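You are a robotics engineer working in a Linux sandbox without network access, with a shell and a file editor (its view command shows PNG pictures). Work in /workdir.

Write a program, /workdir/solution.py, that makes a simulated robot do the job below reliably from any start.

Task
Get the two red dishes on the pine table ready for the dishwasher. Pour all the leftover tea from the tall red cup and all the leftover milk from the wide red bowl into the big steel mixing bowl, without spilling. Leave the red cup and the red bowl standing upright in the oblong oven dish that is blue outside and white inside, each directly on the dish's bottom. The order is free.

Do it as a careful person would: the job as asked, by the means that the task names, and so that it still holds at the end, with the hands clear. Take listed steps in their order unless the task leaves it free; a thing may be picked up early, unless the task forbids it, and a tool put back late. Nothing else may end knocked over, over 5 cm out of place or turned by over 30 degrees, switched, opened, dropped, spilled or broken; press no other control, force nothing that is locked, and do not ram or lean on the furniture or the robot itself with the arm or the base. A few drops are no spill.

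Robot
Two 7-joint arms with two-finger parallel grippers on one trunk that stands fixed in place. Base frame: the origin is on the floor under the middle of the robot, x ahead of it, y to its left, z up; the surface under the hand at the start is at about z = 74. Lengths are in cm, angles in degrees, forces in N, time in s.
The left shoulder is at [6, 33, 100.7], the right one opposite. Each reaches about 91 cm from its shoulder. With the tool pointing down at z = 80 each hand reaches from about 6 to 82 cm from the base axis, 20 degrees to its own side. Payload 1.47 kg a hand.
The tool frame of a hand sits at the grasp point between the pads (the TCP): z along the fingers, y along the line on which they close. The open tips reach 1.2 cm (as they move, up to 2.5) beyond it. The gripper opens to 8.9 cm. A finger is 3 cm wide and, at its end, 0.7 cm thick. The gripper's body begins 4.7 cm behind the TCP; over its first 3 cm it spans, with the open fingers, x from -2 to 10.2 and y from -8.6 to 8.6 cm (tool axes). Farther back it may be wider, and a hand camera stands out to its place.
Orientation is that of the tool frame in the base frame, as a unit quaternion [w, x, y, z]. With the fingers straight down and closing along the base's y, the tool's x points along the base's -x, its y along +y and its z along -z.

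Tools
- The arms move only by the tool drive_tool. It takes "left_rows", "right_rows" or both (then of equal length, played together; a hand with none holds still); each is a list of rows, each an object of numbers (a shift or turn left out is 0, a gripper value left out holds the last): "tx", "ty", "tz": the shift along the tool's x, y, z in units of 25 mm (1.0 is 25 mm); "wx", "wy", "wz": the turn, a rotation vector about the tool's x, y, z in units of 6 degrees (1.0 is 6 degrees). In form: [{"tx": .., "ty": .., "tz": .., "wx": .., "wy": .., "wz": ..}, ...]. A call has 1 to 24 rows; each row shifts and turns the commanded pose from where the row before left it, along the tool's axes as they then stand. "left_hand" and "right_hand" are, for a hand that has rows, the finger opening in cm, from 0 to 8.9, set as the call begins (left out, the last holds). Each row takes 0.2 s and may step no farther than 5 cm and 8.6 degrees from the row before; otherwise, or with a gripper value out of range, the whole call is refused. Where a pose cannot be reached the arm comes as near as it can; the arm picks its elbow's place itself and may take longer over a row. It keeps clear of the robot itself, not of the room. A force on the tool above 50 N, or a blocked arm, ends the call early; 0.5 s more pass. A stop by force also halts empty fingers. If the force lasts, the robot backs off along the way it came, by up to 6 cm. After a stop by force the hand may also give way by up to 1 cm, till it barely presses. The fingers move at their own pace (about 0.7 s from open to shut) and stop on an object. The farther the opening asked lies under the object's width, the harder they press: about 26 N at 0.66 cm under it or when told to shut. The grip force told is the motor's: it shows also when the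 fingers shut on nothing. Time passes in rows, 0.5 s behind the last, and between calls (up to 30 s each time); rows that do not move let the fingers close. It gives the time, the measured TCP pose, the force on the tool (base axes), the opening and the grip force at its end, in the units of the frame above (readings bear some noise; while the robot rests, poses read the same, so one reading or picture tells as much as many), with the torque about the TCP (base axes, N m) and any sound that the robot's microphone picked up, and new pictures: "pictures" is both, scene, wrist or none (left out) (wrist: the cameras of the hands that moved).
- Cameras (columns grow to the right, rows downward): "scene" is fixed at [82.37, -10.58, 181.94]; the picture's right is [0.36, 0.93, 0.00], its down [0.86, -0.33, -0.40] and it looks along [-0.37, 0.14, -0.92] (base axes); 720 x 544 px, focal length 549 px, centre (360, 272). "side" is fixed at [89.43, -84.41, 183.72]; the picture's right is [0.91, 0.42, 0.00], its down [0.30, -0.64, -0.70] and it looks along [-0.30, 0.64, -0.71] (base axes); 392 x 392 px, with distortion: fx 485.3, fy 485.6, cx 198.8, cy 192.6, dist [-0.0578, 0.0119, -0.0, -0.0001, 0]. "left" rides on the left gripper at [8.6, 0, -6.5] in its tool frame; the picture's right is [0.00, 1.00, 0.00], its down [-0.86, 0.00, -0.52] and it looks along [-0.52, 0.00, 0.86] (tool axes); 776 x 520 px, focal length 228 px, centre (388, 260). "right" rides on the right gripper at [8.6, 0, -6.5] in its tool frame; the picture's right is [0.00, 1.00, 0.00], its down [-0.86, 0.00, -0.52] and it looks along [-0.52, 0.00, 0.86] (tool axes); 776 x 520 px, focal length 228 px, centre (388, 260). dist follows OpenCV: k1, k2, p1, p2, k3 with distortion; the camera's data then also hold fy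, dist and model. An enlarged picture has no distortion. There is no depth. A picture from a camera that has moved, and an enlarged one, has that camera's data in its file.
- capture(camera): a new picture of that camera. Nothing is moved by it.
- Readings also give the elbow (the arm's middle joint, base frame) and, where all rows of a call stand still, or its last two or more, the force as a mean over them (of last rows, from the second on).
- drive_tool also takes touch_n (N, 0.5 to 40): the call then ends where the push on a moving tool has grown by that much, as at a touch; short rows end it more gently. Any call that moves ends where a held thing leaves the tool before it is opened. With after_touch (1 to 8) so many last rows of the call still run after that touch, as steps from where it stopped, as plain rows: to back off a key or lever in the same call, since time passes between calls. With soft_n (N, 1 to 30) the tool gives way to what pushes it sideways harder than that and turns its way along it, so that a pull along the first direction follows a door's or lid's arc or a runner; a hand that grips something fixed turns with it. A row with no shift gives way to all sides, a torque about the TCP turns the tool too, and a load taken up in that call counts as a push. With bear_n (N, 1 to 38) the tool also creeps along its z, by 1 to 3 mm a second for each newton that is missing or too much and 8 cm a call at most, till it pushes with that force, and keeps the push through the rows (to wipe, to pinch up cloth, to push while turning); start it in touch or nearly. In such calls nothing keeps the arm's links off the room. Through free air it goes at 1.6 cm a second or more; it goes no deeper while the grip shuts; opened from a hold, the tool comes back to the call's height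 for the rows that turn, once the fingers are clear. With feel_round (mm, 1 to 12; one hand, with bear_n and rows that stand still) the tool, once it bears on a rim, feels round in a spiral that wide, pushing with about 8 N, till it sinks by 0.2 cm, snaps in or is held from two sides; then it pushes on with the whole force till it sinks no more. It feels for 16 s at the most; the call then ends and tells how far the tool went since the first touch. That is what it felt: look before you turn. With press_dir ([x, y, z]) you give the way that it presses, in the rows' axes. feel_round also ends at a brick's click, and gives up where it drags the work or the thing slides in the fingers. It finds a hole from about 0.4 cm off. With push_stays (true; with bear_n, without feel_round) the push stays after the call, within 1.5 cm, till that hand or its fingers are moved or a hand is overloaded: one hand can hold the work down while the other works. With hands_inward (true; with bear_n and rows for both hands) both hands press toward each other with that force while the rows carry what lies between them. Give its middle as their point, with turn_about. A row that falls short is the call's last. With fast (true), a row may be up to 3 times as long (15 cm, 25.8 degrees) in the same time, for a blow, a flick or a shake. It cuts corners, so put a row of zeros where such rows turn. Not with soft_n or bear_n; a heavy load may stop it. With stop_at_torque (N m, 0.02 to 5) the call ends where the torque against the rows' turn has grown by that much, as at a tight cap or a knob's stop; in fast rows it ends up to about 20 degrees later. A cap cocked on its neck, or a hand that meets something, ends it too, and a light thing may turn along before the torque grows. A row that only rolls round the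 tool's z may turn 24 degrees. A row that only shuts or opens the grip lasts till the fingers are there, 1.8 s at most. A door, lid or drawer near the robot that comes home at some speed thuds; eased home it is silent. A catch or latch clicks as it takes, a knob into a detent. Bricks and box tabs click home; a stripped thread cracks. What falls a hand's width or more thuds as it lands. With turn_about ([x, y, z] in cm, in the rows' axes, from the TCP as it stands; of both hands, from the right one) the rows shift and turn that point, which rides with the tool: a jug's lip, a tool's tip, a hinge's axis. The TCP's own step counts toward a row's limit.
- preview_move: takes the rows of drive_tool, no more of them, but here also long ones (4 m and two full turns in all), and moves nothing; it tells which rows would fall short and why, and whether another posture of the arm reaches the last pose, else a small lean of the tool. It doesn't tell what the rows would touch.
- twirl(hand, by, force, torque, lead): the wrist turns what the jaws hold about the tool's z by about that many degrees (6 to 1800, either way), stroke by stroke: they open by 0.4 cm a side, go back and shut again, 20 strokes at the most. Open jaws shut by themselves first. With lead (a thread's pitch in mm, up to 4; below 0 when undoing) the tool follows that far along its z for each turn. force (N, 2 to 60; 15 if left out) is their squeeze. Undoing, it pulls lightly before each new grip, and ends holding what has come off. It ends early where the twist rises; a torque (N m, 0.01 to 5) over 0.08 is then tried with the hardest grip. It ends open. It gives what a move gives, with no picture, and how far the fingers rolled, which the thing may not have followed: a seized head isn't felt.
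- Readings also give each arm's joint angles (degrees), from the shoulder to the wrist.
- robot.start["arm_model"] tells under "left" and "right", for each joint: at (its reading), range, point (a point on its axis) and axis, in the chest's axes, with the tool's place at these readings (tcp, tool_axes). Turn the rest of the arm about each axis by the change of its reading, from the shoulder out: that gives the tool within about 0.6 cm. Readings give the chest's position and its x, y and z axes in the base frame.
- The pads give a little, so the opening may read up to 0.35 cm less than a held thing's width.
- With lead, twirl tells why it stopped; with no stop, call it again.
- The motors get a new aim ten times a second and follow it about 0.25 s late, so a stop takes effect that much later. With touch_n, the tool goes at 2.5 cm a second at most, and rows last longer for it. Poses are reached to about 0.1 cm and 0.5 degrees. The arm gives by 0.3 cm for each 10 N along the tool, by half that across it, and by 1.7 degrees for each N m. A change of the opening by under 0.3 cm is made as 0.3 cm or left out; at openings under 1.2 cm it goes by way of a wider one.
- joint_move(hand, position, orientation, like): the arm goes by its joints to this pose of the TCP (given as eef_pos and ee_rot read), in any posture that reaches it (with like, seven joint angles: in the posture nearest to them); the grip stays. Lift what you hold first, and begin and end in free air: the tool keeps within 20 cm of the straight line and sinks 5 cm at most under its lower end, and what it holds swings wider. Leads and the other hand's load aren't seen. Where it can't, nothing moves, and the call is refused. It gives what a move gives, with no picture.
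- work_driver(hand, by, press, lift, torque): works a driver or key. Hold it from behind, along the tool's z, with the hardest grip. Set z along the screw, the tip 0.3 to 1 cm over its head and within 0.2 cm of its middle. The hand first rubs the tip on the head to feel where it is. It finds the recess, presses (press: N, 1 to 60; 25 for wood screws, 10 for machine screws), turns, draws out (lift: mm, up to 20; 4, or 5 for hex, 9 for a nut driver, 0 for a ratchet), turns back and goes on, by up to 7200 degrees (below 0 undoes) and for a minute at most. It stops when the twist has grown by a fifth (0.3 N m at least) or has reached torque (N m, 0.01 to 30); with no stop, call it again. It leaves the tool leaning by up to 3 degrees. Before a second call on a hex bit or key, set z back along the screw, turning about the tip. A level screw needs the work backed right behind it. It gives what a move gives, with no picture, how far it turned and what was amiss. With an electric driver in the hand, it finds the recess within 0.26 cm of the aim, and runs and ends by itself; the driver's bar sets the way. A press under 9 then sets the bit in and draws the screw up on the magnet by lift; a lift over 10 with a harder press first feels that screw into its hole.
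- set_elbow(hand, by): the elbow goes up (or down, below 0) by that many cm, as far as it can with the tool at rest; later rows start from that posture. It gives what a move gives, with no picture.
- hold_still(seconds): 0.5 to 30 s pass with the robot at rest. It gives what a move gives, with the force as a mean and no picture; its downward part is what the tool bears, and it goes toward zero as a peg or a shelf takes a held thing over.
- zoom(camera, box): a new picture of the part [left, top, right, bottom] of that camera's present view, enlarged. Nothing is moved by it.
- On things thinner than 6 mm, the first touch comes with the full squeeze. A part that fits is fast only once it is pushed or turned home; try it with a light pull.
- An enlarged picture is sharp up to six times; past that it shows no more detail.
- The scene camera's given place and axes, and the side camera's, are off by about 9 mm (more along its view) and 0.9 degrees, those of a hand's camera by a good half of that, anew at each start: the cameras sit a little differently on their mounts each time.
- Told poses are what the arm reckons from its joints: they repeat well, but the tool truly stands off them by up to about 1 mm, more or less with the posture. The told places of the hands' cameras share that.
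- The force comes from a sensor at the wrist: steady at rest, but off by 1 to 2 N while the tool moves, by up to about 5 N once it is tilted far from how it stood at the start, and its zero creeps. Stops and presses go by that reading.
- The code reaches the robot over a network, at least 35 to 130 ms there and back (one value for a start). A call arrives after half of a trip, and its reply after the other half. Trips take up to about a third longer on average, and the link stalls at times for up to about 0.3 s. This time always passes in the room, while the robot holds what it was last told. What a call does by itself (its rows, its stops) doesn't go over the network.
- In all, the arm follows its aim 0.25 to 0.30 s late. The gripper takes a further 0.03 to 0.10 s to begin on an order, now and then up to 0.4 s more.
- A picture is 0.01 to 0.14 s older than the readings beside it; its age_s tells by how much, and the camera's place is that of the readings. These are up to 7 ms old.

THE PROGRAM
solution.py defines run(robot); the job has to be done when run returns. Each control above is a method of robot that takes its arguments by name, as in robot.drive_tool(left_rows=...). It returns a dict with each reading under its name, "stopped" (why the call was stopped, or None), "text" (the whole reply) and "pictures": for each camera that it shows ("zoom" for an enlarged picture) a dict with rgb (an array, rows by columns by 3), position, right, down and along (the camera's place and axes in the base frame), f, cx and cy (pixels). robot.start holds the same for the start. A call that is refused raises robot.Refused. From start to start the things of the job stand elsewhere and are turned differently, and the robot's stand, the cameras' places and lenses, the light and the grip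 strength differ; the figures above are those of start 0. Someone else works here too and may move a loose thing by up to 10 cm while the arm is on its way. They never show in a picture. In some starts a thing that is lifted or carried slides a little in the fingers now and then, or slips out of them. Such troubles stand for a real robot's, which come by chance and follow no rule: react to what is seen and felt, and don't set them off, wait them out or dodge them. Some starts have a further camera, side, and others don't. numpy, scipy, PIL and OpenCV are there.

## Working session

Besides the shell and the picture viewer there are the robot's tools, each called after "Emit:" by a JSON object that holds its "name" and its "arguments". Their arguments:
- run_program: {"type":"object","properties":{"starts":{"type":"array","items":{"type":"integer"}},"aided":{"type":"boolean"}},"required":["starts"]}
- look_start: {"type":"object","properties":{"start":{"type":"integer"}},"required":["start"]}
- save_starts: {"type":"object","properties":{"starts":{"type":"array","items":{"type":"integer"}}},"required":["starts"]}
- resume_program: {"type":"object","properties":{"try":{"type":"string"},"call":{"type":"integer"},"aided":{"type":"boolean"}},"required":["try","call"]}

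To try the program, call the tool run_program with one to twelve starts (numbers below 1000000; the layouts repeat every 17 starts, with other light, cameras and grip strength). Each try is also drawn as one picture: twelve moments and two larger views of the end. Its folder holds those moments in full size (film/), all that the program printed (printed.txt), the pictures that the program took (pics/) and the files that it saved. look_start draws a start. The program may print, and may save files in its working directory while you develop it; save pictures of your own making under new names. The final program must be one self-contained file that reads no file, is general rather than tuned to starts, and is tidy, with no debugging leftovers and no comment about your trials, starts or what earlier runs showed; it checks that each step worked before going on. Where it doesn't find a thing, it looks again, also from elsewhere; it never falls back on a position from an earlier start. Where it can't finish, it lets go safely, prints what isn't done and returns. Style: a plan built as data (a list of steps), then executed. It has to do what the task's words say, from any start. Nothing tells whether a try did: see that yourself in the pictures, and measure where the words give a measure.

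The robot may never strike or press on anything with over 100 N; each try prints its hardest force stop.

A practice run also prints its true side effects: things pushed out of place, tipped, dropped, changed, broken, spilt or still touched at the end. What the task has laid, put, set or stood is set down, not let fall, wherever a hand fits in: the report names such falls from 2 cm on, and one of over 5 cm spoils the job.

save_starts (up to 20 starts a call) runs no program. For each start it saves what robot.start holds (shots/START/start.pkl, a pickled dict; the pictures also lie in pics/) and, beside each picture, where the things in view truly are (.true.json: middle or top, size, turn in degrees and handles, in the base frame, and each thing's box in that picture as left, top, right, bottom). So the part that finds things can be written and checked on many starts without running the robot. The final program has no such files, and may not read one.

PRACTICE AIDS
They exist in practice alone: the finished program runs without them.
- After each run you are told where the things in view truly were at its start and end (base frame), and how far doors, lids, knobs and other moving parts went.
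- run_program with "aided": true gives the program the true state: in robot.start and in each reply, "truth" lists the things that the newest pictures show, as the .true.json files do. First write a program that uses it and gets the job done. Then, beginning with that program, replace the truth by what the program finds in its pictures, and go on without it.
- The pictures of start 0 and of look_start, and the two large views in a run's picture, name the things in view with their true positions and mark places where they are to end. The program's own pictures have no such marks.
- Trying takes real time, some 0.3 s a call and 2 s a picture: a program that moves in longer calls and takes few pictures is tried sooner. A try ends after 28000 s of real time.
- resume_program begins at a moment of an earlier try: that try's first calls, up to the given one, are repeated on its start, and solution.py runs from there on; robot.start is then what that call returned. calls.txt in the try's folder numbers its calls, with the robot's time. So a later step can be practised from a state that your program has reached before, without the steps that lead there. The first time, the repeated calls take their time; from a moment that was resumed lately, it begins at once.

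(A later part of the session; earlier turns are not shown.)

```bash
cd /workdir && ls && wc -l src/*.py && cat src/10_geometry.py src/20_planning.py
```

```text
dev
pics
runs
shots
solution.py
src
start0
summ.py
  202 src/10_geometry.py
  324 src/20_planning.py
  187 src/30_vision.py
  150 src/40_hands.py
   92 src/45_eyes.py
  238 src/50_job.py
 1193 total
"""Empty the red cup and the red bowl into the steel bowl, then stand both in the oven dish.

Lengths are in cm and angles in degrees. Poses are 4 x 4 matrices in the base frame.
"""
from collections import Counter
from collections.abc import Callable
from contextlib import suppress
from dataclasses import dataclass, field
from itertools import pairwise, product

import cv2
import numpy as np
from scipy import ndimage
from scipy.spatial.transform import Rotation

# ---------------------------------------------------------------- things

TABLE = 74.0
TRAVEL = TABLE + 17.0  # whatever travels stays above this, clear of all that stands on the table
HOVER = TABLE + 29.0   # an empty hand comes and goes at this height


def loop(corners, count):
    """Evenly spaced points round a closed line."""
    corners = np.array([*corners, corners[0]], float)
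    along = np.r_[0, np.linalg.norm(np.diff(corners, axis=0), axis=1).cumsum()]
    spots = np.linspace(0, along[-1], count, endpoint=False)
    return np.stack([np.interp(spots, along, values) for values in corners.T], -1)


@dataclass(frozen=True)
class Round:
    """A round vessel, given by the (height, radius) pairs of its outer wall."""
    name: str
    colour: str
    wall: tuple

    @property
    def height(self):
        return self.wall[-1][0]

    @property
    def radius(self):
        return self.wall[-1][1]

    def rings(self, count):
        """Points on the wall in the vessel's own frame, as rings by count by 3."""
        turn = np.linspace(0, 2 * np.pi, count, endpoint=False)
        return np.array([np.c_[r * np.cos(turn), r * np.sin(turn), np.full(count, z)]
                         for z, r in self.wall])

    @property
    def outline(self):
        """The rings at which its colour ends; the outside of steel only mirrors the table."""
        return self.rings(48)[[1, -1] if self.colour == "red" else [-1]]


@dataclass(frozen=True)
class Oblong:
    """An oblong dish: half sizes of its rim and flat bottom, and the reach of its handles."""
    name: str
    colour: str
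    height: float
    rim: tuple
    corner: float
    bottom: tuple
    floor: float
    handle: tuple

    @property
    def outline(self):
        turn = np.radians(np.arange(5, 360, 10))
        out = np.c_[np.cos(turn), np.sin(turn)]
        edge = np.sign(out) * np.subtract(self.rim, self.corner) + self.corner * out
        return loop(np.c_[edge, np.full(len(edge), self.height)], 48)[None]


CUP = Round("red cup", "red", ((0, 2.8), (0.6, 3.1), (3, 3.22), (6, 3.32), (9, 3.42), (12, 3.5), (14.6, 3.58)))
BOWL = Round("red bowl", "red", ((0, 2.6), (0.8, 3.05), (2.2, 3.25), (4, 3.85), (5.6, 4.55), (7.2, 5.35), (8.9, 6.33)))
STEEL = Round("steel bowl", "grey", ((0, 6.0), (4, 10.5), (8, 12.0), (12.5, 13.05)))
DISH = Oblong("oven dish", "white", 6.0, (15.0, 11.0), 3.2, (12.3, 8.4), 0.6, (17.5, 6.0))
THINGS = (STEEL, DISH, BOWL, CUP)
CLUTTER_HEIGHT = 10.5


@dataclass
class World:
    """Where the things stand, and the (x, y, radius) of whatever else lies on the table."""
    poses: dict = field(default_factory=dict)
    clutter: list = field(default_factory=list)

    def in_dish(self, vessel):
        """Whether the vessel's whole foot is on the dish's flat bottom."""
        if vessel not in self.poses or DISH not in self.poses:
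            return False
        foot = (inverse(self.poses[DISH]) @ self.poses[vessel])[:3, 3]
        return oblong_distance(foot, DISH.bottom, 2.0) < -vessel.wall[0][1]

    def moved(self, before, limit):
        """The things that stand off the poses they had before."""
        changes = {thing: apart(at, before[thing]) for thing, at in self.poses.items() if thing in before}
        return [thing for thing, (distance, angle) in changes.items() if distance > limit or angle > 3 * limit]

    def stand(self, thing, at):
        self.poses[thing] = at_height(upright(at), TABLE)
        if thing is not DISH and self.in_dish(thing):
            self.poses[thing][2, 3] += DISH.floor


# ---------------------------------------------------------------- poses

X, Y, Z = np.eye(3)


def pose(position=(0, 0, 0), rotation=np.eye(3)):
    """Poses from positions and rotation matrices; leading axes broadcast."""
    position, rotation = np.asarray(position, float), np.asarray(rotation, float)
    out = np.zeros(np.broadcast_shapes(position.shape[:-1], rotation.shape[:-2]) + (4, 4))
    out[..., :3, :3], out[..., :3, 3], out[..., 3, 3] = rotation, position, 1
    return out


def turn_by(vector):
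    """Poses that turn by rotation vectors."""
    vector = np.asarray(vector, float)
    matrix = Rotation.from_rotvec(vector.reshape(-1, 3), degrees=True).as_matrix()
    return pose(rotation=matrix.reshape(vector.shape[:-1] + (3, 3)))


def turn(axis, angle):
    return turn_by(np.asarray(angle, float)[..., None] * axis)


def rotation_vector(poses):
    vector = Rotation.from_matrix(poses[..., :3, :3].reshape(-1, 3, 3)).as_rotvec(degrees=True)
    return vector.reshape(poses.shape[:-2] + (3,))


def inverse(poses):
    back = np.swapaxes(poses[..., :3, :3], -1, -2)
    return pose(-(back @ poses[..., :3, 3:])[..., 0], back)


def carry(poses, points):
    """Points given in the frames of these poses, in the base frame."""
    return points @ np.swapaxes(poses[..., :3, :3], -1, -2) + poses[..., None, :3, 3]


def length(vectors):
    return np.sqrt(np.einsum("...i,...i", vectors, vectors))


def bearing(vectors):
    return np.degrees(np.arctan2(vectors[..., 1], vectors[..., 0]))


def direction(angle):
    angle = np.radians(angle)
    return np.stack([np.cos(angle), np.sin(angle), np.zeros_like(angle)], -1)


def aim(position, heading, pitch, roll=0):
    """A tool that points along a heading, pitched down; at roll 0 its camera is on top."""
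    return pose(position) @ turn(Z, heading) @ turn(Y, 90 + np.asarray(pitch)) @ turn(Z, 180 + np.asarray(roll))


def at_height(poses, z):
    out = poses.copy()
    out[..., 2, 3] = z
    return out


def lean(poses):
    """How far the z axis of a pose leans from the vertical."""
    return np.degrees(np.arccos(np.clip(poses[..., 2, 2], -1, 1)))


def apart(a, b):
    """The distance and the angle between poses."""
    step = inverse(a) @ b
    return length(step[..., :3, 3]), length(rotation_vector(step))


def between(a, b, shares):
    """Poses on the straight way from a to b, along a new last batch axis."""
    shares = np.asarray(shares)[:, None]
    out = a[..., None, :, :] @ turn_by(rotation_vector(inverse(a) @ b)[..., None, :] * shares)
    out[..., :3, 3] += (b - a)[..., None, :3, 3] * shares
    return out


def route(stops, step=5.0, swing=12.0, eased=False):
    """The way through these stops in short steps, without the first stop."""
    legs = []
    for a, b in pairwise(np.broadcast_arrays(*stops)):
        distance, angle = apart(a, b)
        steps = max(distance.max() / step, angle.max() / swing, 1e-3) * (np.pi / 2 if eased else 1)
        shares = np.linspace(0, 1, int(np.ceil(steps)) + 1)[1:]
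        legs.append(between(a, b, (1 - np.cos(np.pi * shares)) / 2 if eased else shares))
    return np.concatenate(legs, -3)


# ---------------------------------------------------------------- the arms and their room

OPEN, SHUT = 8.9, 0.15   # finger gaps: wide open, and with nothing between them
POLE = (-9.0, 0.0, 3.0)  # x, y and radius of the robot's mast


def hand_balls(opening):
    """Balls (x, y, z, radius) in the tool frame that enclose the hand; the fingers come first."""
    half = opening / 2
    paired = [(0, half + 0.4, 0.6, 1.7), (0, half + 1.0, -2.6, 1.8), (0, 4.2 + half / 2, -6.3, 2.2),
              (0, 2.6, -7.3, 2.7), (0, 2.4, -10.8, 3.6)]
    single = [(8.6, 0, -6.8, 2.6), (5.5, 0, -11, 2.0), (-5.5, 0, -11.5, 3.3), (0, 0, -15, 4.4)]
    return np.array([(x, side * y, z, r) for x, y, z, r in paired for side in (1, -1)] + single)


def column_distance(points, x, y, radius, top):
    side = np.hypot(points[..., 0] - x, points[..., 1] - y) - radius
    above = points[..., 2] - top
    return np.hypot(np.maximum(side, 0), np.maximum(above, 0)) + np.minimum(np.maximum(side, above), 0)


def oblong_distance(points, half, corner):
    """The signed distance, seen from above, to an oblong with round corners."""
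    out = np.abs(points[..., :2]) - np.subtract(half, corner)
    return length(np.maximum(out, 0)) + np.minimum(out.max(-1), 0) - corner


def dish_distance(points, dish):
    local = (points - dish[:3, 3]) @ dish[:3, :3]
    outside = np.minimum(oblong_distance(local, DISH.rim, DISH.corner), oblong_distance(local, DISH.handle, 1.0))
    inside = -oblong_distance(local, np.add(DISH.bottom, 1.0), 2.0)
    return np.hypot(np.maximum(np.maximum(outside, inside), 0), np.maximum(local[..., 2] - DISH.height, 0))


def room(points, world, without):
    """How far points are from the things on the table, but for the one left out."""
    gaps = [column_distance(points, x, y, r, TABLE + CLUTTER_HEIGHT) for x, y, r in world.clutter]
    for thing, at in world.poses.items():
        if thing is DISH:
            gaps.append(dish_distance(points, at))
        elif thing is not without:
            gaps.append(column_distance(points, *at[:2, 3], thing.radius, at[2, 3] + thing.height))
    return np.min(gaps, 0) if gaps else np.full(points.shape[:-1], np.inf)


def penalty(margin, wanted, needed):
    """Nothing at the wanted margin, 1 at the needed one, and endless below it."""
    return np.where(margin < needed, np.inf, np.square(np.maximum(wanted - margin, 0) / (wanted - needed)))


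class Arm:
    """The kinematics of one arm, for many postures at a time."""

    def __init__(self, start, name):
        model = start["arm_model"][name]
        chest = pose(start["chest position"], np.array(start["chest axes"]).T)
        frames = [pose(point, Rotation.align_vectors([axis], [Z])[0].as_matrix())
                  for point, axis in zip(model["point"], model["axis"])]
        frames.append(pose(model["tcp"], Rotation.from_matrix(np.array(model["tool_axes"]).T).as_matrix()))
        self.name = name
        self.side = np.sign(frames[0][1, 3])
        self.links = [chest @ frames[0]] + [inverse(a) @ b for a, b in pairwise(frames)]
        self.zero = np.array(model["at"])
        self.low, self.high = np.array(model["range"]).T
        self.shoulder = self.links[0][:3, 3]
        self.first_sense = self.links[0][2, 2]

    def frames(self, joints):
        """The frames of the seven joints and of the tool."""
        angle = np.radians(joints - self.zero)
        spin = np.tile(np.eye(4), angle.shape + (1, 1))
        spin[..., 0, 0] = spin[..., 1, 1] = np.cos(angle)
        spin[..., 1, 0] = np.sin(angle)
        spin[..., 0, 1] = -spin[..., 1, 0]
        out, frame = [], self.links[0]
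        for i in range(7):
            out.append(frame @ spin[..., i, :, :])
            frame = out[-1] @ self.links[i + 1]
        return np.stack(out + [frame], -3)

    def toward(self, joints, goal, damping=2e-4):
        """One step toward the goal by the least motion of the joints, as the arm itself takes it."""
        frames = self.frames(joints)
        tool, axes = frames[:, 7], frames[:, :7, :3, 2]
        swing = np.cross(axes, tool[:, None, :3, 3] - frames[:, :7, :3, 3]) / 100
        jacobian = np.concatenate([swing, axes], -1)
        error = np.c_[(goal - tool)[:, :3, 3] / 100, np.radians(rotation_vector(goal @ inverse(tool)))]
        square = np.swapaxes(jacobian, 1, 2) @ jacobian + damping * np.eye(6)
        step = np.degrees(jacobian @ np.linalg.solve(square, error[..., None]))[..., 0]
        return joints + step * np.minimum(1, 30 / (np.abs(step).max(1, keepdims=True) + 1e-9))

    def postures(self, goals):
        """Elbow-up postures for the goals, from several first guesses, with each one's goal number."""
        guesses = np.array([(a, 0, -a, 110, b, c, 0) for a, b, c in
                            ((0, 0, 50), (0, 0, -50), (0, 90, 50), (0, -90, 50), (0, 90, -50), (0, -90, -50))], float)
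        index = np.repeat(np.arange(len(goals)), len(guesses))
        joints = np.tile(guesses, (len(goals), 1))
        wrists = carry(goals, np.array([[0, 0, -22.0]]))[index, 0]
        joints[:, 0] += self.first_sense * bearing(wrists - self.shoulder)
        facing = inverse(self.frames(joints)[:, 7]) @ goals[index]
        joints[:, 6] += np.sign(self.links[7][2, 2]) * bearing(facing[:, :3, 0])
        for damping in np.geomspace(3e-2, 2e-4, 16):
            joints = self.toward(joints, goals[index], damping)
        return (joints + 180 - (self.low + self.high) / 2) % 360 - 180 + (self.low + self.high) / 2, index

    def follow(self, joints, paths):
        """The postures in which the arm follows each of these paths."""
        out = []
        for k in range(paths.shape[1]):
            joints = self.toward(self.toward(joints, paths[:, k]), paths[:, k])
            out.append(joints)
        return np.stack(out, 1)

    def balls(self, frames, opening):
        """Centres and radii of balls that enclose the hand and the arm from the elbow on."""
        hand = hand_balls(opening)
        elbow, wrist = frames[..., 3, :3, :], frames[..., 5, :3, :]
        links = [(carry(frames[..., 7, :, :], np.array([[0, 0, z]]))[..., 0, :], 4.6) for z in (-20.0, -25.0)]
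        links += [(joint[..., 3] + side * joint[..., 2], 5.0) for joint in (wrist, elbow) for side in (-5, 5)]
        links += [(wrist[..., 3] + share * (elbow - wrist)[..., 3], 7.0) for share in (0.25, 0.6)]
        centres = np.concatenate([carry(frames[..., 7, :, :], hand[:, :3]), np.stack([c for c, _ in links], -2)], -2)
        return centres, np.r_[hand[:, 3], [r for _, r in links]]

    def cost(self, postures, paths, world, opening, target=None, load=None):
        """How tight and awkward it is to pass through these postures; endless if it can't be done.

        The hand may touch the target. The load is points that ride in the tool frame.
        """
        frames = self.frames(postures)
        distance, angle = apart(frames[:, :, 7], paths)
        centres, radii = self.balls(frames, opening)
        hand = len(hand_balls(opening))
        free = np.minimum(room(centres, world, target), centres[..., 2] - TABLE) - radii
        x, y, z = self.shoulder
        own = np.minimum(column_distance(centres, x, -y, 9.0, z + 38), column_distance(centres, *POLE, np.inf))
        own[..., :hand + 4] = np.minimum(own, column_distance(centres, x, y, 7.0, z + 8))[..., :hand + 4]
        total = (3 * penalty(free[..., :hand].min((1, 2)), 2.0, 0.2)
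                 + 3 * penalty(free[..., hand:].min((1, 2)), 5.0, 1.0)
                 + 3 * penalty((own - radii).min((1, 2)), 7.0, 1.5)
                 + 3 * penalty(np.minimum(postures - self.low, self.high - postures).min((1, 2)), 30, 5)
                 + 3 * penalty(-length(frames[:, :, 5, :3, 3] - self.shoulder).max(1), -58.0, -63.8)
                 + 2 * penalty(length(frames[:, :, 5, :3, 3] - self.shoulder).min(1), 27.0, 17.0)
                 + 2 * penalty(frames[:, :, 3, 2, 3].min(1) - self.shoulder[2], 18.0, -4.0)
                 + 2 * penalty((self.side * frames[:, :, 3, 1, 3]).min(1), 14.0, 2.0)
                 + penalty(-(distance + angle / 3).max(1), -0.3, -1.2)
                 + length(np.diff(postures, axis=1)).sum(1) / 150)
        if load is not None:
            points = carry(paths, load[:, None])
            total += 3 * penalty(room(points, world, target).min((1, 2)), 1.5, 0.2)
        return total

    def try_paths(self, joints, paths, world, opening, target=None, load=None):
        """The costs of following the paths from these postures, and the postures on the way."""
        postures = self.follow(joints, paths)
        return self.cost(postures, paths, world, opening, target, load), postures


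# ---------------------------------------------------------------- ways to hold, pour and set down

@dataclass(frozen=True)
class Handling:
    """How a vessel is handled; grips are (tool pose in the vessel's frame, cost) pairs."""
    grips: tuple
    approach: tuple  # the way back from the grip, in the vessel's frame
    opening: float
    width: tuple     # the least and greatest finger gap of a good hold
    slack: float     # how far it may slide out of the fingers and still be held well
    lips: tuple      # bearings on the rim over which it may be poured
    tilt: float
    spot: float      # how far from the dish's middle it is stood


HANDLING = {
    CUP: Handling(
        grips=tuple((aim((-back, 0, CUP.height - depth), 0, pitch), cost)
                    for pitch, back, depth, cost in ((22, 0.8, 4.4, 0), (35, 0.6, 2.9, 2.0), (50, 0.3, 2.3, 4.0))),
        approach=(-6.5, 0, 3.5), opening=OPEN, width=(6.0, 7.5), slack=2.0, lips=(55, 75), tilt=115, spot=7.3),
    BOWL: Handling(
        grips=tuple((aim((-5.12, 0, 7.0), 0, 62, roll), 0) for roll in (90, -90)),
        approach=(-3.1, 0, 5.8), opening=4.0, width=(SHUT, 1.2), slack=1.8, lips=(50, 68, 85), tilt=105, spot=6.4),
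}
TILT_STEP = 10


@dataclass
class Options:
    """Alternatives side by side: the hold, the tool's path, the postures before and after, the cost."""
    hold: np.ndarray
    path: np.ndarray
    before: np.ndarray
    after: np.ndarray
    cost: np.ndarray
    origin: np.ndarray  # which of the options of the step before each one goes on from

    def __getitem__(self, index):
        return Options(*(value[index] for value in vars(self).values()))

    def __len__(self):
        return len(self.cost)

    def best(self, count, each=None):
        """The cheapest that can be done, with at most so many from each origin."""
        order = np.argsort(self.cost)[:np.isfinite(self.cost).sum()]
        if each:
            rank = np.array([(self.origin[order[:i]] == self.origin[k]).sum() for i, k in enumerate(order)], int)
            order = order[rank < each]
        return self[order[:count]]

    def times(self, *choices):
        """Each option once for every combination of the choices, and the choices beside them."""
        table = np.array(list(product(range(len(self)), *choices)), float).reshape(-1, len(choices) + 1)
        out = self[table[:, 0].astype(int)]
        out.origin = table[:, 0].astype(int)
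        return out, *table[:, 1:].T


def load_of(vessel, holds):
    return carry(inverse(holds), vessel.rings(12)[::3].reshape(-1, 3))


def upright(at):
    """The nearest pose with a vertical z axis."""
    return pose(at[..., :3, 3]) @ turn(Z, bearing(at[..., :3, 0]))


def approach_stops(vessel, at, hold):
    """The tool high over the vessel, just before it, and at its grip."""
    near = at @ pose(HANDLING[vessel].approach) @ hold
    return at_height(near, HOVER), near, at @ hold


def plan_picks(arm, vessel, world):
    how, foot = HANDLING[vessel], world.poses[vessel][:3, 3]
    styles, offsets = np.array(list(product(range(len(how.grips)), range(-105, 106, 15)))).T
    holds = np.array([how.grips[style][0] for style in styles])
    at = pose(foot) @ turn(Z, bearing(foot - arm.shoulder) + offsets)
    high, near, grip = approach_stops(vessel, at, holds)
    joints, index = arm.postures(high)
    path = route([high, high, near, grip, at_height(at, TRAVEL) @ holds])[index]
    cost, postures = arm.try_paths(joints, path, world, how.opening, vessel)
    cost += np.array([how.grips[style][1] for style in styles[index]]) + np.square(joints[:, 2] / 90)
    return Options(holds[index], path, joints, postures[:, -1], cost, index)


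def pour_poses(vessel, holds, steel, lips, headings, shifts, tilts):
    """Tool poses that tip the vessel over a lip which hangs low over the steel bowl.

    The tool keeps its heading, so the arm mostly rolls its wrist.
    """
    tipped = turn_by(direction(lips + 90)[:, None] * tilts[:, None])
    tipped = turn(Z, headings[:, None] - bearing((tipped @ holds[:, None])[..., :3, 2])) @ tipped
    lip = vessel.radius * direction(lips) + vessel.height * Z
    tools = tipped @ pose(-lip)[:, None] @ holds[:, None]
    flow = (tipped[..., :3, :3] @ (direction(lips) + Z)[:, None, :, None])[..., 0]
    tools[..., :3, 3] += shifts[:, None] - 1.5 * direction(bearing(flow))
    hand = hand_balls(HANDLING[vessel].width[1])
    load = load_of(vessel, holds)
    points = np.concatenate([carry(tools, hand[:, :3]), carry(tools, load[:, None])], -2)
    reach = np.r_[hand[:, 3], np.zeros(load.shape[1])] + 2.0
    beyond = np.maximum(length(points[..., :2]) - STEEL.radius - reach, 0)
    tools[..., 2, 3] += (STEEL.height + reach - points[..., 2] - 0.7 * beyond).max(-1)
    tools[..., :3, 3] += steel[:3, 3]
    return tools


def plan_pours(arm, vessel, world, lifted):
    """Ways on from the lifted vessel: to the steel bowl, and over its lip till it is empty."""
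    how, steel = HANDLING[vessel], world.poses[STEEL]
    out, lips, offsets, shorts = lifted.times(np.outer((1, -1), how.lips).ravel(), range(-40, 41, 20), (0, 3.5))
    outward = bearing(steel[:3, 3] - arm.shoulder)
    tilts = np.linspace(0, how.tilt, how.tilt // TILT_STEP + 1)
    tipping = pour_poses(vessel, out.hold, steel, lips, outward + offsets, -shorts[:, None] * direction(outward), tilts)
    over = at_height(tipping[:, 0] @ inverse(out.hold), TRAVEL) @ out.hold
    path = np.concatenate([route([out.path[:, -1], over], 7, 15), tipping], 1)
    cost, postures = arm.try_paths(out.after, path, world, how.width[1], vessel, load_of(vessel, out.hold))
    lip_height = (tipping @ inverse(out.hold)[:, None])[:, len(tilts) * 2 // 3:, 2, 3].mean(1)
    cost += out.cost + shorts / 3 + (lip_height - TRAVEL) / 8
    return Options(out.hold, np.concatenate([over[:, None], tipping], 1), out.after,
                   postures[:, -len(tilts) - 1], cost, out.origin)


def plan_places(arm, vessel, world, lifted, free_end=None):
    """Ways on from the lifted vessel: to a spot in the dish, down, and away with open fingers.

    Their paths are the tool over the spot and at it. The end toward free_end is best left free.
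    """
    how, dish = HANDLING[vessel], world.poses[DISH]
    out, ends, sides, offsets = lifted.times((1, -1), (-2.5, 0, 2.5), range(-100, 101, 20))
    feet = carry(dish, np.c_[ends * how.spot, sides, np.full(len(out), DISH.floor)])
    at = pose(feet) @ turn(Z, bearing(feet - arm.shoulder) + offsets)
    over = at_height(at, TRAVEL) @ out.hold
    high, near, grip = approach_stops(vessel, at, out.hold)
    there, postures = arm.try_paths(out.after, route([out.path[:, 0], over, grip], 7, 15), world,
                                    how.width[1], vessel, load_of(vessel, out.hold))
    back, postures = arm.try_paths(postures[:, -1], route([grip, grip, near, high]), world, how.opening, vessel)
    cost = out.cost + there + back / 2 + np.abs(sides) / 10
    for other in HANDLING:
        if other is not vessel and other in world.poses:
            gap = length((feet - world.poses[other][:3, 3])[:, :2]) - vessel.radius - other.radius
            cost += 2 * penalty(gap, 4.0, 1.0)
    if free_end is not None:
        cost += 2 * (length(feet - free_end) < length(2 * dish[:3, 3] - feet - free_end))
    return Options(out.hold, np.stack([over, grip], 1), out.after, postures[:, -1], cost, out.origin)


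def plan_job(arm, vessel, world, full, free_end):
    """Picks from which the rest of the vessel's job can be done, with the cost of all of it."""
    picks = plan_picks(arm, vessel, world).best(24, each=2)
    if not len(picks):
        return picks
    lifted = picks[:]
    lifted.path = picks.path[:, -1:]
    roots = np.arange(len(picks))
    if full:
        lifted = plan_pours(arm, vessel, world, lifted).best(24, each=2)
        roots = lifted.origin
        if not len(lifted):
            return picks[:0]
    places = plan_places(arm, vessel, world, lifted, free_end).best(8, each=1)
    out = picks[roots[places.origin]]
    out.cost = places.cost
    return out
```

```bash
cd /workdir && cat src/30_vision.py
```

```text
# ---------------------------------------------------------------- pictures

def ramp(value, low, high):
    return np.clip((value - low) / (high - low), 0, 1)


def grid(*axes):
    return np.stack(np.meshgrid(*axes, indexing="ij"), -1).reshape(-1, len(axes))


def nudge(steps):
    """Poses from (shift, rotation vector) rows."""
    return pose(steps[..., :3]) @ turn_by(steps[..., 3:])


def carry_all(poses, points):
    """An array of points of any shape, carried by each of the poses."""
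    return carry(poses, points.reshape(-1, 3)).reshape(poses.shape[:-2] + points.shape)


CELL = 1.25
AHEAD, ACROSS = np.arange(14, 100, CELL), np.arange(-70, 70, CELL)
TABLETOP = grid(AHEAD, ACROSS, [TABLE])
PINE = (0.42, -0.65, 4.15)  # log of red to green, of blue to green, and of green
FINGER = loop([(1.4, 5.33, -2.35), (1.4, 5.3, -0.55), (1.4, 5.2, -0.3), (1.4, 5.22, 1.2), (1.4, 4.64, 1.2),
               (1.2, 4.44, 1.14), (-1.4, 4.44, 1.14), (-1.4, 4.44, -2.15)], 60)
GLIMPSED, SEEN, SURE = 0.25, 0.45, 0.65  # how much of an outline edges must bear out


@dataclass
class Camera:
    """What is learnt about a camera: how the table looks to it, and how it stands off its told place."""
    pine: np.ndarray = None
    askew: np.ndarray = field(default_factory=pose)
    shift: np.ndarray = field(default_factory=lambda: np.zeros(3))
    mount_known: bool = False


class Picture:
    """A picture, split into layers that tell how much each pixel is of one colour."""

    def __init__(self, camera, data):
        self.camera = camera
        self.told = pose(data["position"], np.array([data["right"], data["down"], data["along"]]).T)
        self.focus = np.array([data["f"], data.get("fy", data["f"])])
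        self.centre = np.array([data["cx"], data["cy"]]) - 0.5
        rgb = np.asarray(data["rgb"], np.float32)
        if data.get("dist") is not None:
            lens = np.r_[np.c_[np.diag(self.focus), self.centre], [Z]]
            rgb = cv2.undistort(rgb, lens, np.asarray(data["dist"], float))
        red, green, blue = np.moveaxis(np.log(cv2.GaussianBlur(rgb, (0, 0), 0.8) + 3), -1, 0)
        tones = np.dstack([red - green, blue - green, green])
        if camera.pine is None:
            seen = self.sample(tones, self.project(TABLETOP)[0])
            camera.pine = np.median([PINE, *seen[seen[:, 0] - seen[:, 1] > 0.65]], 0)
        redder, bluer, lighter = np.moveaxis(tones - camera.pine, -1, 0)
        grey = ramp(bluer - redder, 0.3, 0.65) * ramp(bluer - redder, 1.7, 1.2)
        self.layers = {
            "pine": ramp(np.hypot(redder, bluer), 0.32, 0.2),
            "red": ramp(redder + 0.58 * np.maximum(bluer, 0), 0.12, 0.5),
            "blue": ramp(bluer - redder, 1.2, 1.7),
            "grey": grey,
            "white": grey * ramp(lighter, -0.4, 0.2),
            "black": ramp(np.maximum(red, green) - camera.pine[2], 0.2, -0.5),
        }
        self.hidden = np.zeros(rgb.shape[:2], np.float32)

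    @property
    def place(self):
        return pose(self.camera.shift) @ self.told @ self.camera.askew

    def project(self, points):
        """The pixels of points, and how many pixels a centimetre makes there."""
        place = self.place
        local = (points - place[:3, 3]) @ place[:3, :3]
        scale = 1 / np.maximum(local[..., 2:], 0.01)
        return local[..., :2] * scale * self.focus + self.centre, scale[..., 0] * self.focus[0]

    @staticmethod
    def sample(image, pixels):
        """The image's values at these pixels; NaN outside it."""
        last = np.array(image.shape[1::-1]) - 1
        column, row = np.moveaxis(np.clip(np.rint(pixels), 0, last).astype(int), -1, 0)
        values = image[row, column].astype(float)
        values[((pixels < 0) | (pixels > last)).any(-1)] = np.nan
        return values

    def shows(self, colour, pixels):
        """How much these pixels are of a colour; NaN where that can't be seen."""
        return self.sample(self.layers[colour] + self.hidden, pixels)

    def hide(self, centres, radii):
        """Leave out what these balls cover."""
        pixels, scale = self.project(centres)
        for pixel, size in zip(pixels, radii * scale):
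            if size < self.focus[0] / 2:
                cv2.circle(self.hidden, np.rint(pixel).astype(int).tolist(), int(size) + 1, float("nan"), -1)

    def outline(self, rings):
        """Pixels, outward normals and scales of stacked rings, and which of their points outline the stack."""
        pixels, scale = self.project(rings)
        normals = (np.roll(pixels, -1, -2) - np.roll(pixels, 1, -2))[..., ::-1] * (1, -1)
        sense = np.sign((normals * (pixels - pixels.mean(-2, keepdims=True))).sum((-1, -2), keepdims=True))
        normals *= sense / (length(normals)[..., None] + 1e-9)
        farthest = np.einsum("...kjc,...mjc->...kmj", normals, pixels).max(-2)
        return pixels, normals, scale, farthest <= (normals * pixels).sum(-1) + 1e-6

    def edges(self, colour, pixels, normals, widths, samples):
        """How far out along each normal the colour ends and how clearly; NaN where that can't be seen."""
        steps = np.linspace(-2, 2, samples)
        middles = (steps[1:] + steps[:-1]) / 2
        spots = pixels[..., None, :] + normals[..., None, :] * (widths[..., None] * steps)[..., None]
        drops = -np.diff(self.shows(colour, spots)) * np.exp(-middles ** 2 / 2)
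        pulls = np.maximum(drops, 0) + 1e-9
        return widths * (pulls @ middles) / pulls.sum(-1), drops.sum(-1)

    def support(self, colour, frames, rings, width, samples):
        """How well edges bear out the top ring in each frame, from 0 to 1. Half of it may be out of sight."""
        pixels, normals, scale, outer = self.outline(carry_all(frames, rings))
        clear = self.edges(colour, pixels, normals, np.maximum(width * scale, 2.0), samples)[1]
        clear, outer = (values[..., -1, :].reshape(len(frames), -1) for values in (clear, outer))
        seen = outer & np.isfinite(clear)
        return np.where(seen, clear, 0).sum(1) / np.maximum(seen.sum(1), outer.sum(1) / 2 + 1)

    def fit(self, colour, frame, rings, spread, width):
        """Move the frame, within about the spread, till the rings that ride in it lie on the colour's edges."""
        step, trials = np.zeros(6), np.r_[np.zeros((1, 6)), np.eye(6) * 1e-3]
        for window in np.geomspace(width, 0.05, 12):
            moved = carry_all(frame @ nudge((step + trials) * spread), rings)
            pixels, normals, scale, outer = self.outline(moved[0])
            widths = np.maximum(window * scale, 2.0)
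            offsets, clear = self.edges(colour, pixels, normals, widths, 17)
            use = outer & (clear > 0.1)
            slopes = ((self.project(moved[1:])[0] - pixels) * normals).sum(-1)[:, use] / 1e-3
            weighted = slopes * (clear ** 2 / (widths ** 2 + 4 * offsets ** 2))[use]
            step = np.linalg.solve(weighted @ slopes.T + np.eye(6), weighted @ (offsets[use] + step @ slopes))
        return frame @ nudge(step * spread)

    def match(self, colour, frames, rings, spread, width):
        """The best of these frames for the rings, refined, and its support."""
        rough = np.concatenate([self.support(colour, part, rings, width / 3, 2)
                                for part in np.array_split(frames, len(frames) // 2000 + 1)])
        fits = np.array([self.fit(colour, frame, rings, spread, width) for frame in frames[np.argsort(-rough)[:5]]])
        supports = self.support(colour, fits, rings, 0.15, 13)
        return fits[supports.argmax()], supports.max()

    def find(self, thing, around=None, reach=0):
        """The pose and support of a thing that stands within reach of a pose, or anywhere on the table."""
        span = np.arange(-reach, reach + 1)
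        frames = pose(TABLETOP) if around is None else pose(grid(span, span, [0])) @ around
        if thing is DISH and len(frames) > 1:
            frames = (frames[:, None] @ turn(Z, np.arange(-90, 90, 10))).reshape(-1, 4, 4)
            handles = carry(frames, np.outer((1, -1), X) * (DISH.handle[0] - 1.2) + DISH.height * Z)
            frames = frames[np.argsort(-np.nansum(self.shows("blue", self.project(handles)[0]), 1))[:2000]]
        return self.match(thing.colour, frames, thing.outline, (3, 3, 0, 0, 0, 10 * (thing is DISH)), 1.0)

    def find_held(self, vessel, tool, hold):
        """The hold in which a vessel now sits between the fingers, and its support."""
        upward = hold[2, :3] * (1, 0, 1)
        slides = pose(np.outer(np.arange(-5, 5.1, 0.4), upward / length(upward)))
        rings = carry_all(inverse(hold), vessel.outline)
        moved, support = self.match(vessel.colour, tool @ slides, rings, (0.4, 0.2, 0.4, 2, 3, 2), 0.8)
        return hold @ inverse(moved) @ tool, support

    def learn_mount(self, tool):
        """Tell from the wide open fingers how a hand's camera sits on its mount."""
        place, span = self.place, np.linspace(-1.6, 1.6, 11)
        fingers = carry_all(inverse(place) @ tool, np.array([[FINGER], [FINGER * (1, -1, 1)]]))
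        moved, support = self.match("black", place @ pose(grid(span, span, span)), fingers, (0.5,) * 6, 0.3)
        if support > SEEN:
            self.camera.askew, self.camera.mount_known = inverse(moved) @ place, True


def find_clutter(pictures, world):
    """Circles round the other things on the table: the gaps in the pine that all pictures agree on."""
    cells = TABLETOP.reshape(len(AHEAD), len(ACROSS), 3)
    pine, black = (np.array([picture.shows(colour, picture.project(cells + Z)[0]) for picture in pictures])
                   for colour in ("pine", "black"))
    bare, seen = (pine > 0.5).any(0), (black < 0.5).any(0)
    table = ndimage.grey_closing(ndimage.binary_opening(bare, np.ones((4, 4))), 11, mode="constant")
    known = ndimage.binary_fill_holes(room(cells, world, None) < 3.0)
    labels, count = ndimage.label(ndimage.binary_opening(table & seen & ~bare & ~known, np.ones((3, 3))))
    gaps = [cells[labels == label + 1, :2] for label in range(count)]
    circles = [(*gap.mean(0), length(gap - gap.mean(0)).max() + 2.0) for gap in gaps]
    return [circle for circle in circles if circle[2] < 10.0]
```

```bash
cd /workdir && cat src/40_hands.py src/45_eyes.py
```

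```text
# ---------------------------------------------------------------- driving

class Trouble(Exception):
    """A step didn't work out."""


class Body:
    """The robot, with its newest readings."""

    def __init__(self, robot):
        self.robot, self.readings = robot, dict(robot.start)

    def call(self, control, **arguments):
        try:
            reply = getattr(self.robot, control)(**arguments)
        except self.robot.Refused as refusal:
            raise Trouble(f"{control} was refused: {refusal}") from None
        self.readings.update(reply)
        return reply

    def picture(self, camera):
        return self.call("capture", camera=camera)["pictures"][camera]


def rows_along(start, path):
    path = np.concatenate([start[None], path])
    steps = inverse(path[:-1]) @ path[1:]
    numbers = np.c_[steps[:, :3, 3] / 2.5, rotation_vector(steps) / 6]
    return [dict(zip(("tx", "ty", "tz", "wx", "wy", "wz"), row)) for row in numbers.tolist()]


@dataclass
class Grip:
    """A vessel between the fingers. A hold is the tool's pose in the vessel's frame."""
    vessel: Round
    hold: np.ndarray
    first_hold: np.ndarray
    origin: np.ndarray  # where the vessel stood

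    @property
    def loose(self):
        """Whether it has slid or swung so far that it should be taken anew."""
        backward, _, upward = (self.hold - self.first_hold)[:3, 3] * (-2, 0, 1)
        return max(backward, upward) > HANDLING[self.vessel].slack or apart(self.hold, self.first_hold)[1] > 12


class Hand:
    """One arm and its gripper."""
    ROWS = 24

    def __init__(self, body, name):
        self.body, self.name = body, name
        self.arm = Arm(body.robot.start, name)
        self.grip = None
        self.way_out = []  # stops that lead the open hand from a vessel back into free air
        self.parked = False

    def reading(self, key):
        return np.array(self.body.readings[f"{self.name}_{key}"], float)

    @property
    def tool(self):
        return pose(self.reading("eef_pos"), Rotation.from_quat(np.roll(self.reading("ee_rot"), -1)).as_matrix())

    @property
    def gap(self):
        return float(self.reading("finger_gap"))

    @property
    def load(self):
        """The pose of the held vessel."""
        return self.tool @ inverse(self.grip.hold)

    def now(self):
        """The present state, as an option to plan on from."""
        joints = self.reading("joint angles")[None]
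        return Options(self.grip.hold[None], self.tool[None, None], joints, joints, np.zeros(1), np.zeros(1, int))

    def balls(self):
        """Centres and radii of balls that enclose the arm from the elbow on, and what it holds."""
        centres, radii = self.arm.balls(self.arm.frames(self.reading("joint angles")), self.gap)
        if not self.grip:
            return centres, radii
        heights, widths = np.transpose(self.grip.vessel.wall)
        return np.r_[centres, carry(self.load, np.outer(heights, Z))], np.r_[radii, widths + 0.5]

    def feel_grip(self):
        """Make sure by the fingers' gap that the vessel is still there."""
        if self.grip and self.gap < SHUT:
            vessel, self.grip = self.grip.vessel, None
            raise Trouble(f"the {vessel.name} is not between the {self.name} fingers")

    def drive(self, path, **extras):
        """Play the path, a row to each pose. Tells why it ended early, if it did."""
        self.parked = False
        for k in range(0, len(path), self.ROWS):
            part = path[k:k + self.ROWS]
            reply = self.body.call("drive_tool", **{f"{self.name}_rows": rows_along(self.tool, part)}, **extras)
            self.feel_grip()
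            distance, angle = apart(self.tool, part[-1])
            if reply["stopped"] or distance > 1.0 or angle > 4.0:
                return reply["stopped"] or f"short by {distance:.1f} cm and {angle:.0f} degrees"
        return None

    def move(self, *stops, step=3.5, swing=7.5, eased=True):
        stopped = self.drive(route([self.tool, *stops], step, swing, eased))
        if stopped:
            raise Trouble(f"the {self.name} hand was stopped: {stopped}")

    def bring(self, *places, **pace):
        """Move so that the held vessel passes through these poses."""
        self.move(*(at @ self.grip.hold for at in places), **pace)

    def reaches(self, stops):
        reply = self.body.call("preview_move", **{f"{self.name}_rows": rows_along(self.tool, np.array(stops))})
        return "fall short" not in reply["text"]

    def swing_to(self, goal, like):
        """Go to a pose in free air by the joints, with empty fingers."""
        self.withdraw()
        self.parked = False
        reply = self.body.call("joint_move", hand=self.name, position=goal[:3, 3].tolist(), like=list(map(float, like)),
                               orientation=np.roll(Rotation.from_matrix(goal[:3, :3]).as_quat(), 1).tolist())
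        if reply["stopped"] or apart(self.tool, goal)[0] > 1.5:
            raise Trouble(f"the {self.name} hand didn't get there: {reply['stopped']}")

    def set_fingers(self, opening):
        self.drive(np.repeat(self.tool[None], 2, 0), **{f"{self.name}_hand": opening})

    def withdraw(self):
        """Take the empty hand up into free air."""
        stops, self.way_out = self.way_out, []
        if stops:
            self.move(*stops, step=2.5)
        if self.tool[2, 3] < HOVER - 3:
            self.move(at_height(self.tool, HOVER))

    def point_down(self, heading, reach):
        """Hold the hand high, fingers down, so far from its shoulder; its camera then looks along the heading."""
        heading *= self.arm.side
        place = self.arm.shoulder + reach * direction(heading) + 12 * Z
        self.swing_to(aim(place, heading, 90), (self.arm.first_sense * heading, -10, 0, 100, 0, 90, 0))

    def park(self):
        """Go out to the side, clear of the other arm and of the cameras' view of the table."""
        if not self.parked:
            self.point_down(60, 41)
            self.parked = True


# ---------------------------------------------------------------- looking

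LOOKOUTS = ((10, 32), (-25, 48))  # heading and reach of the places from which a hand looks over the table


class Eyes:
    """The cameras, and what they tell of the world."""

    def __init__(self, body, hands, world):
        self.body, self.hands, self.world = body, hands, world
        self.cameras = {name: Camera() for name in body.robot.start["pictures"]}
        self.fixed = sorted(set(self.cameras) - {hand.name for hand in hands})

    def develop(self, name, data):
        picture = Picture(self.cameras[name], data)
        for hand in self.hands:
            if hand.name != name:
                picture.hide(*hand.balls())
            elif hand.gap > OPEN - 0.15 and not picture.camera.mount_known:
                picture.learn_mount(hand.tool)
        return picture

    def pictures(self, names):
        return (self.develop(name, self.body.picture(name)) for name in names)

    def begin(self):
        """Find everything in the first pictures, having set the fixed cameras right by those of the hands."""
        pictures = {name: self.develop(name, data) for name, data in self.body.robot.start["pictures"].items()}
        for name in self.fixed:
            found = [(thing, *pictures[name].find(thing)) for thing in THINGS]
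            pairs = [(at, *pictures[hand.name].find(thing, at, 5))
                     for thing, at, support in found if support > SEEN for hand in self.hands]
            offsets = [(close - at)[:3, 3] for at, close, support in pairs if support > SURE]
            if offsets:
                self.cameras[name].shift = np.median(offsets, 0)
        self.update(THINGS, [pictures[name] for name in self.fixed])
        self.world.clutter = find_clutter(pictures.values(), self.world)

    def sight(self, thing, picture):
        """A thing's pose in a picture, with its support. It takes clearly better support to tell that it has moved."""
        old = self.world.poses.get(thing)
        if old is None:
            return picture.find(thing)
        stayed, moved = picture.find(thing, old), picture.find(thing, old, 13)
        return moved if moved[1] > max(stayed[1], SEEN) + 0.1 else stayed

    def update(self, things, pictures):
        """Note where the things stand, from as many of the pictures as it takes. Tells which weren't seen."""
        best = dict.fromkeys(things, (None, SEEN))
        for picture in pictures:
            for thing in things:
                if best[thing][1] < SURE:
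                    best[thing] = max(best[thing], self.sight(thing, picture), key=lambda sight: sight[1])
            if all(support >= SURE for _, support in best.values()):
                break
        for thing, (at, _) in best.items():
            if at is not None:
                self.world.stand(thing, at)
        return [thing for thing, (at, _) in best.items() if at is None]

    def look(self, things, *cameras):
        """Look for the things with these cameras, or else with the fixed ones. Tells which weren't seen."""
        return self.update(things, self.pictures(cameras or self.fixed)) if things else []

    def search(self, things):
        """Look for the things, from ever other places till all are seen."""
        missing = self.look(self.look(things), *(hand.name for hand in self.hands))
        free = [hand for hand in self.hands if not hand.grip]
        if missing:
            for hand in free:
                hand.park()
            missing = self.look(missing)
        for hand, lookout in product(free, LOOKOUTS):
            if missing:
                with suppress(Trouble):
                    hand.point_down(*lookout)
                    missing = self.look(missing, hand.name)
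                hand.park()
        if missing:
            for thing in missing:
                self.world.poses.pop(thing, None)
            raise Trouble("can't see the " + " or the ".join(thing.name for thing in missing))

    def inspect(self, hand):
        """See how the vessel now sits between the fingers."""
        grip, picture = hand.grip, next(self.pictures([hand.name]))
        hold, support = picture.find_held(grip.vessel, hand.tool, grip.hold)
        if support < GLIMPSED:
            raise Trouble(f"the {grip.vessel.name} doesn't sit in the hand as it should")
        grip.hold = hold
```

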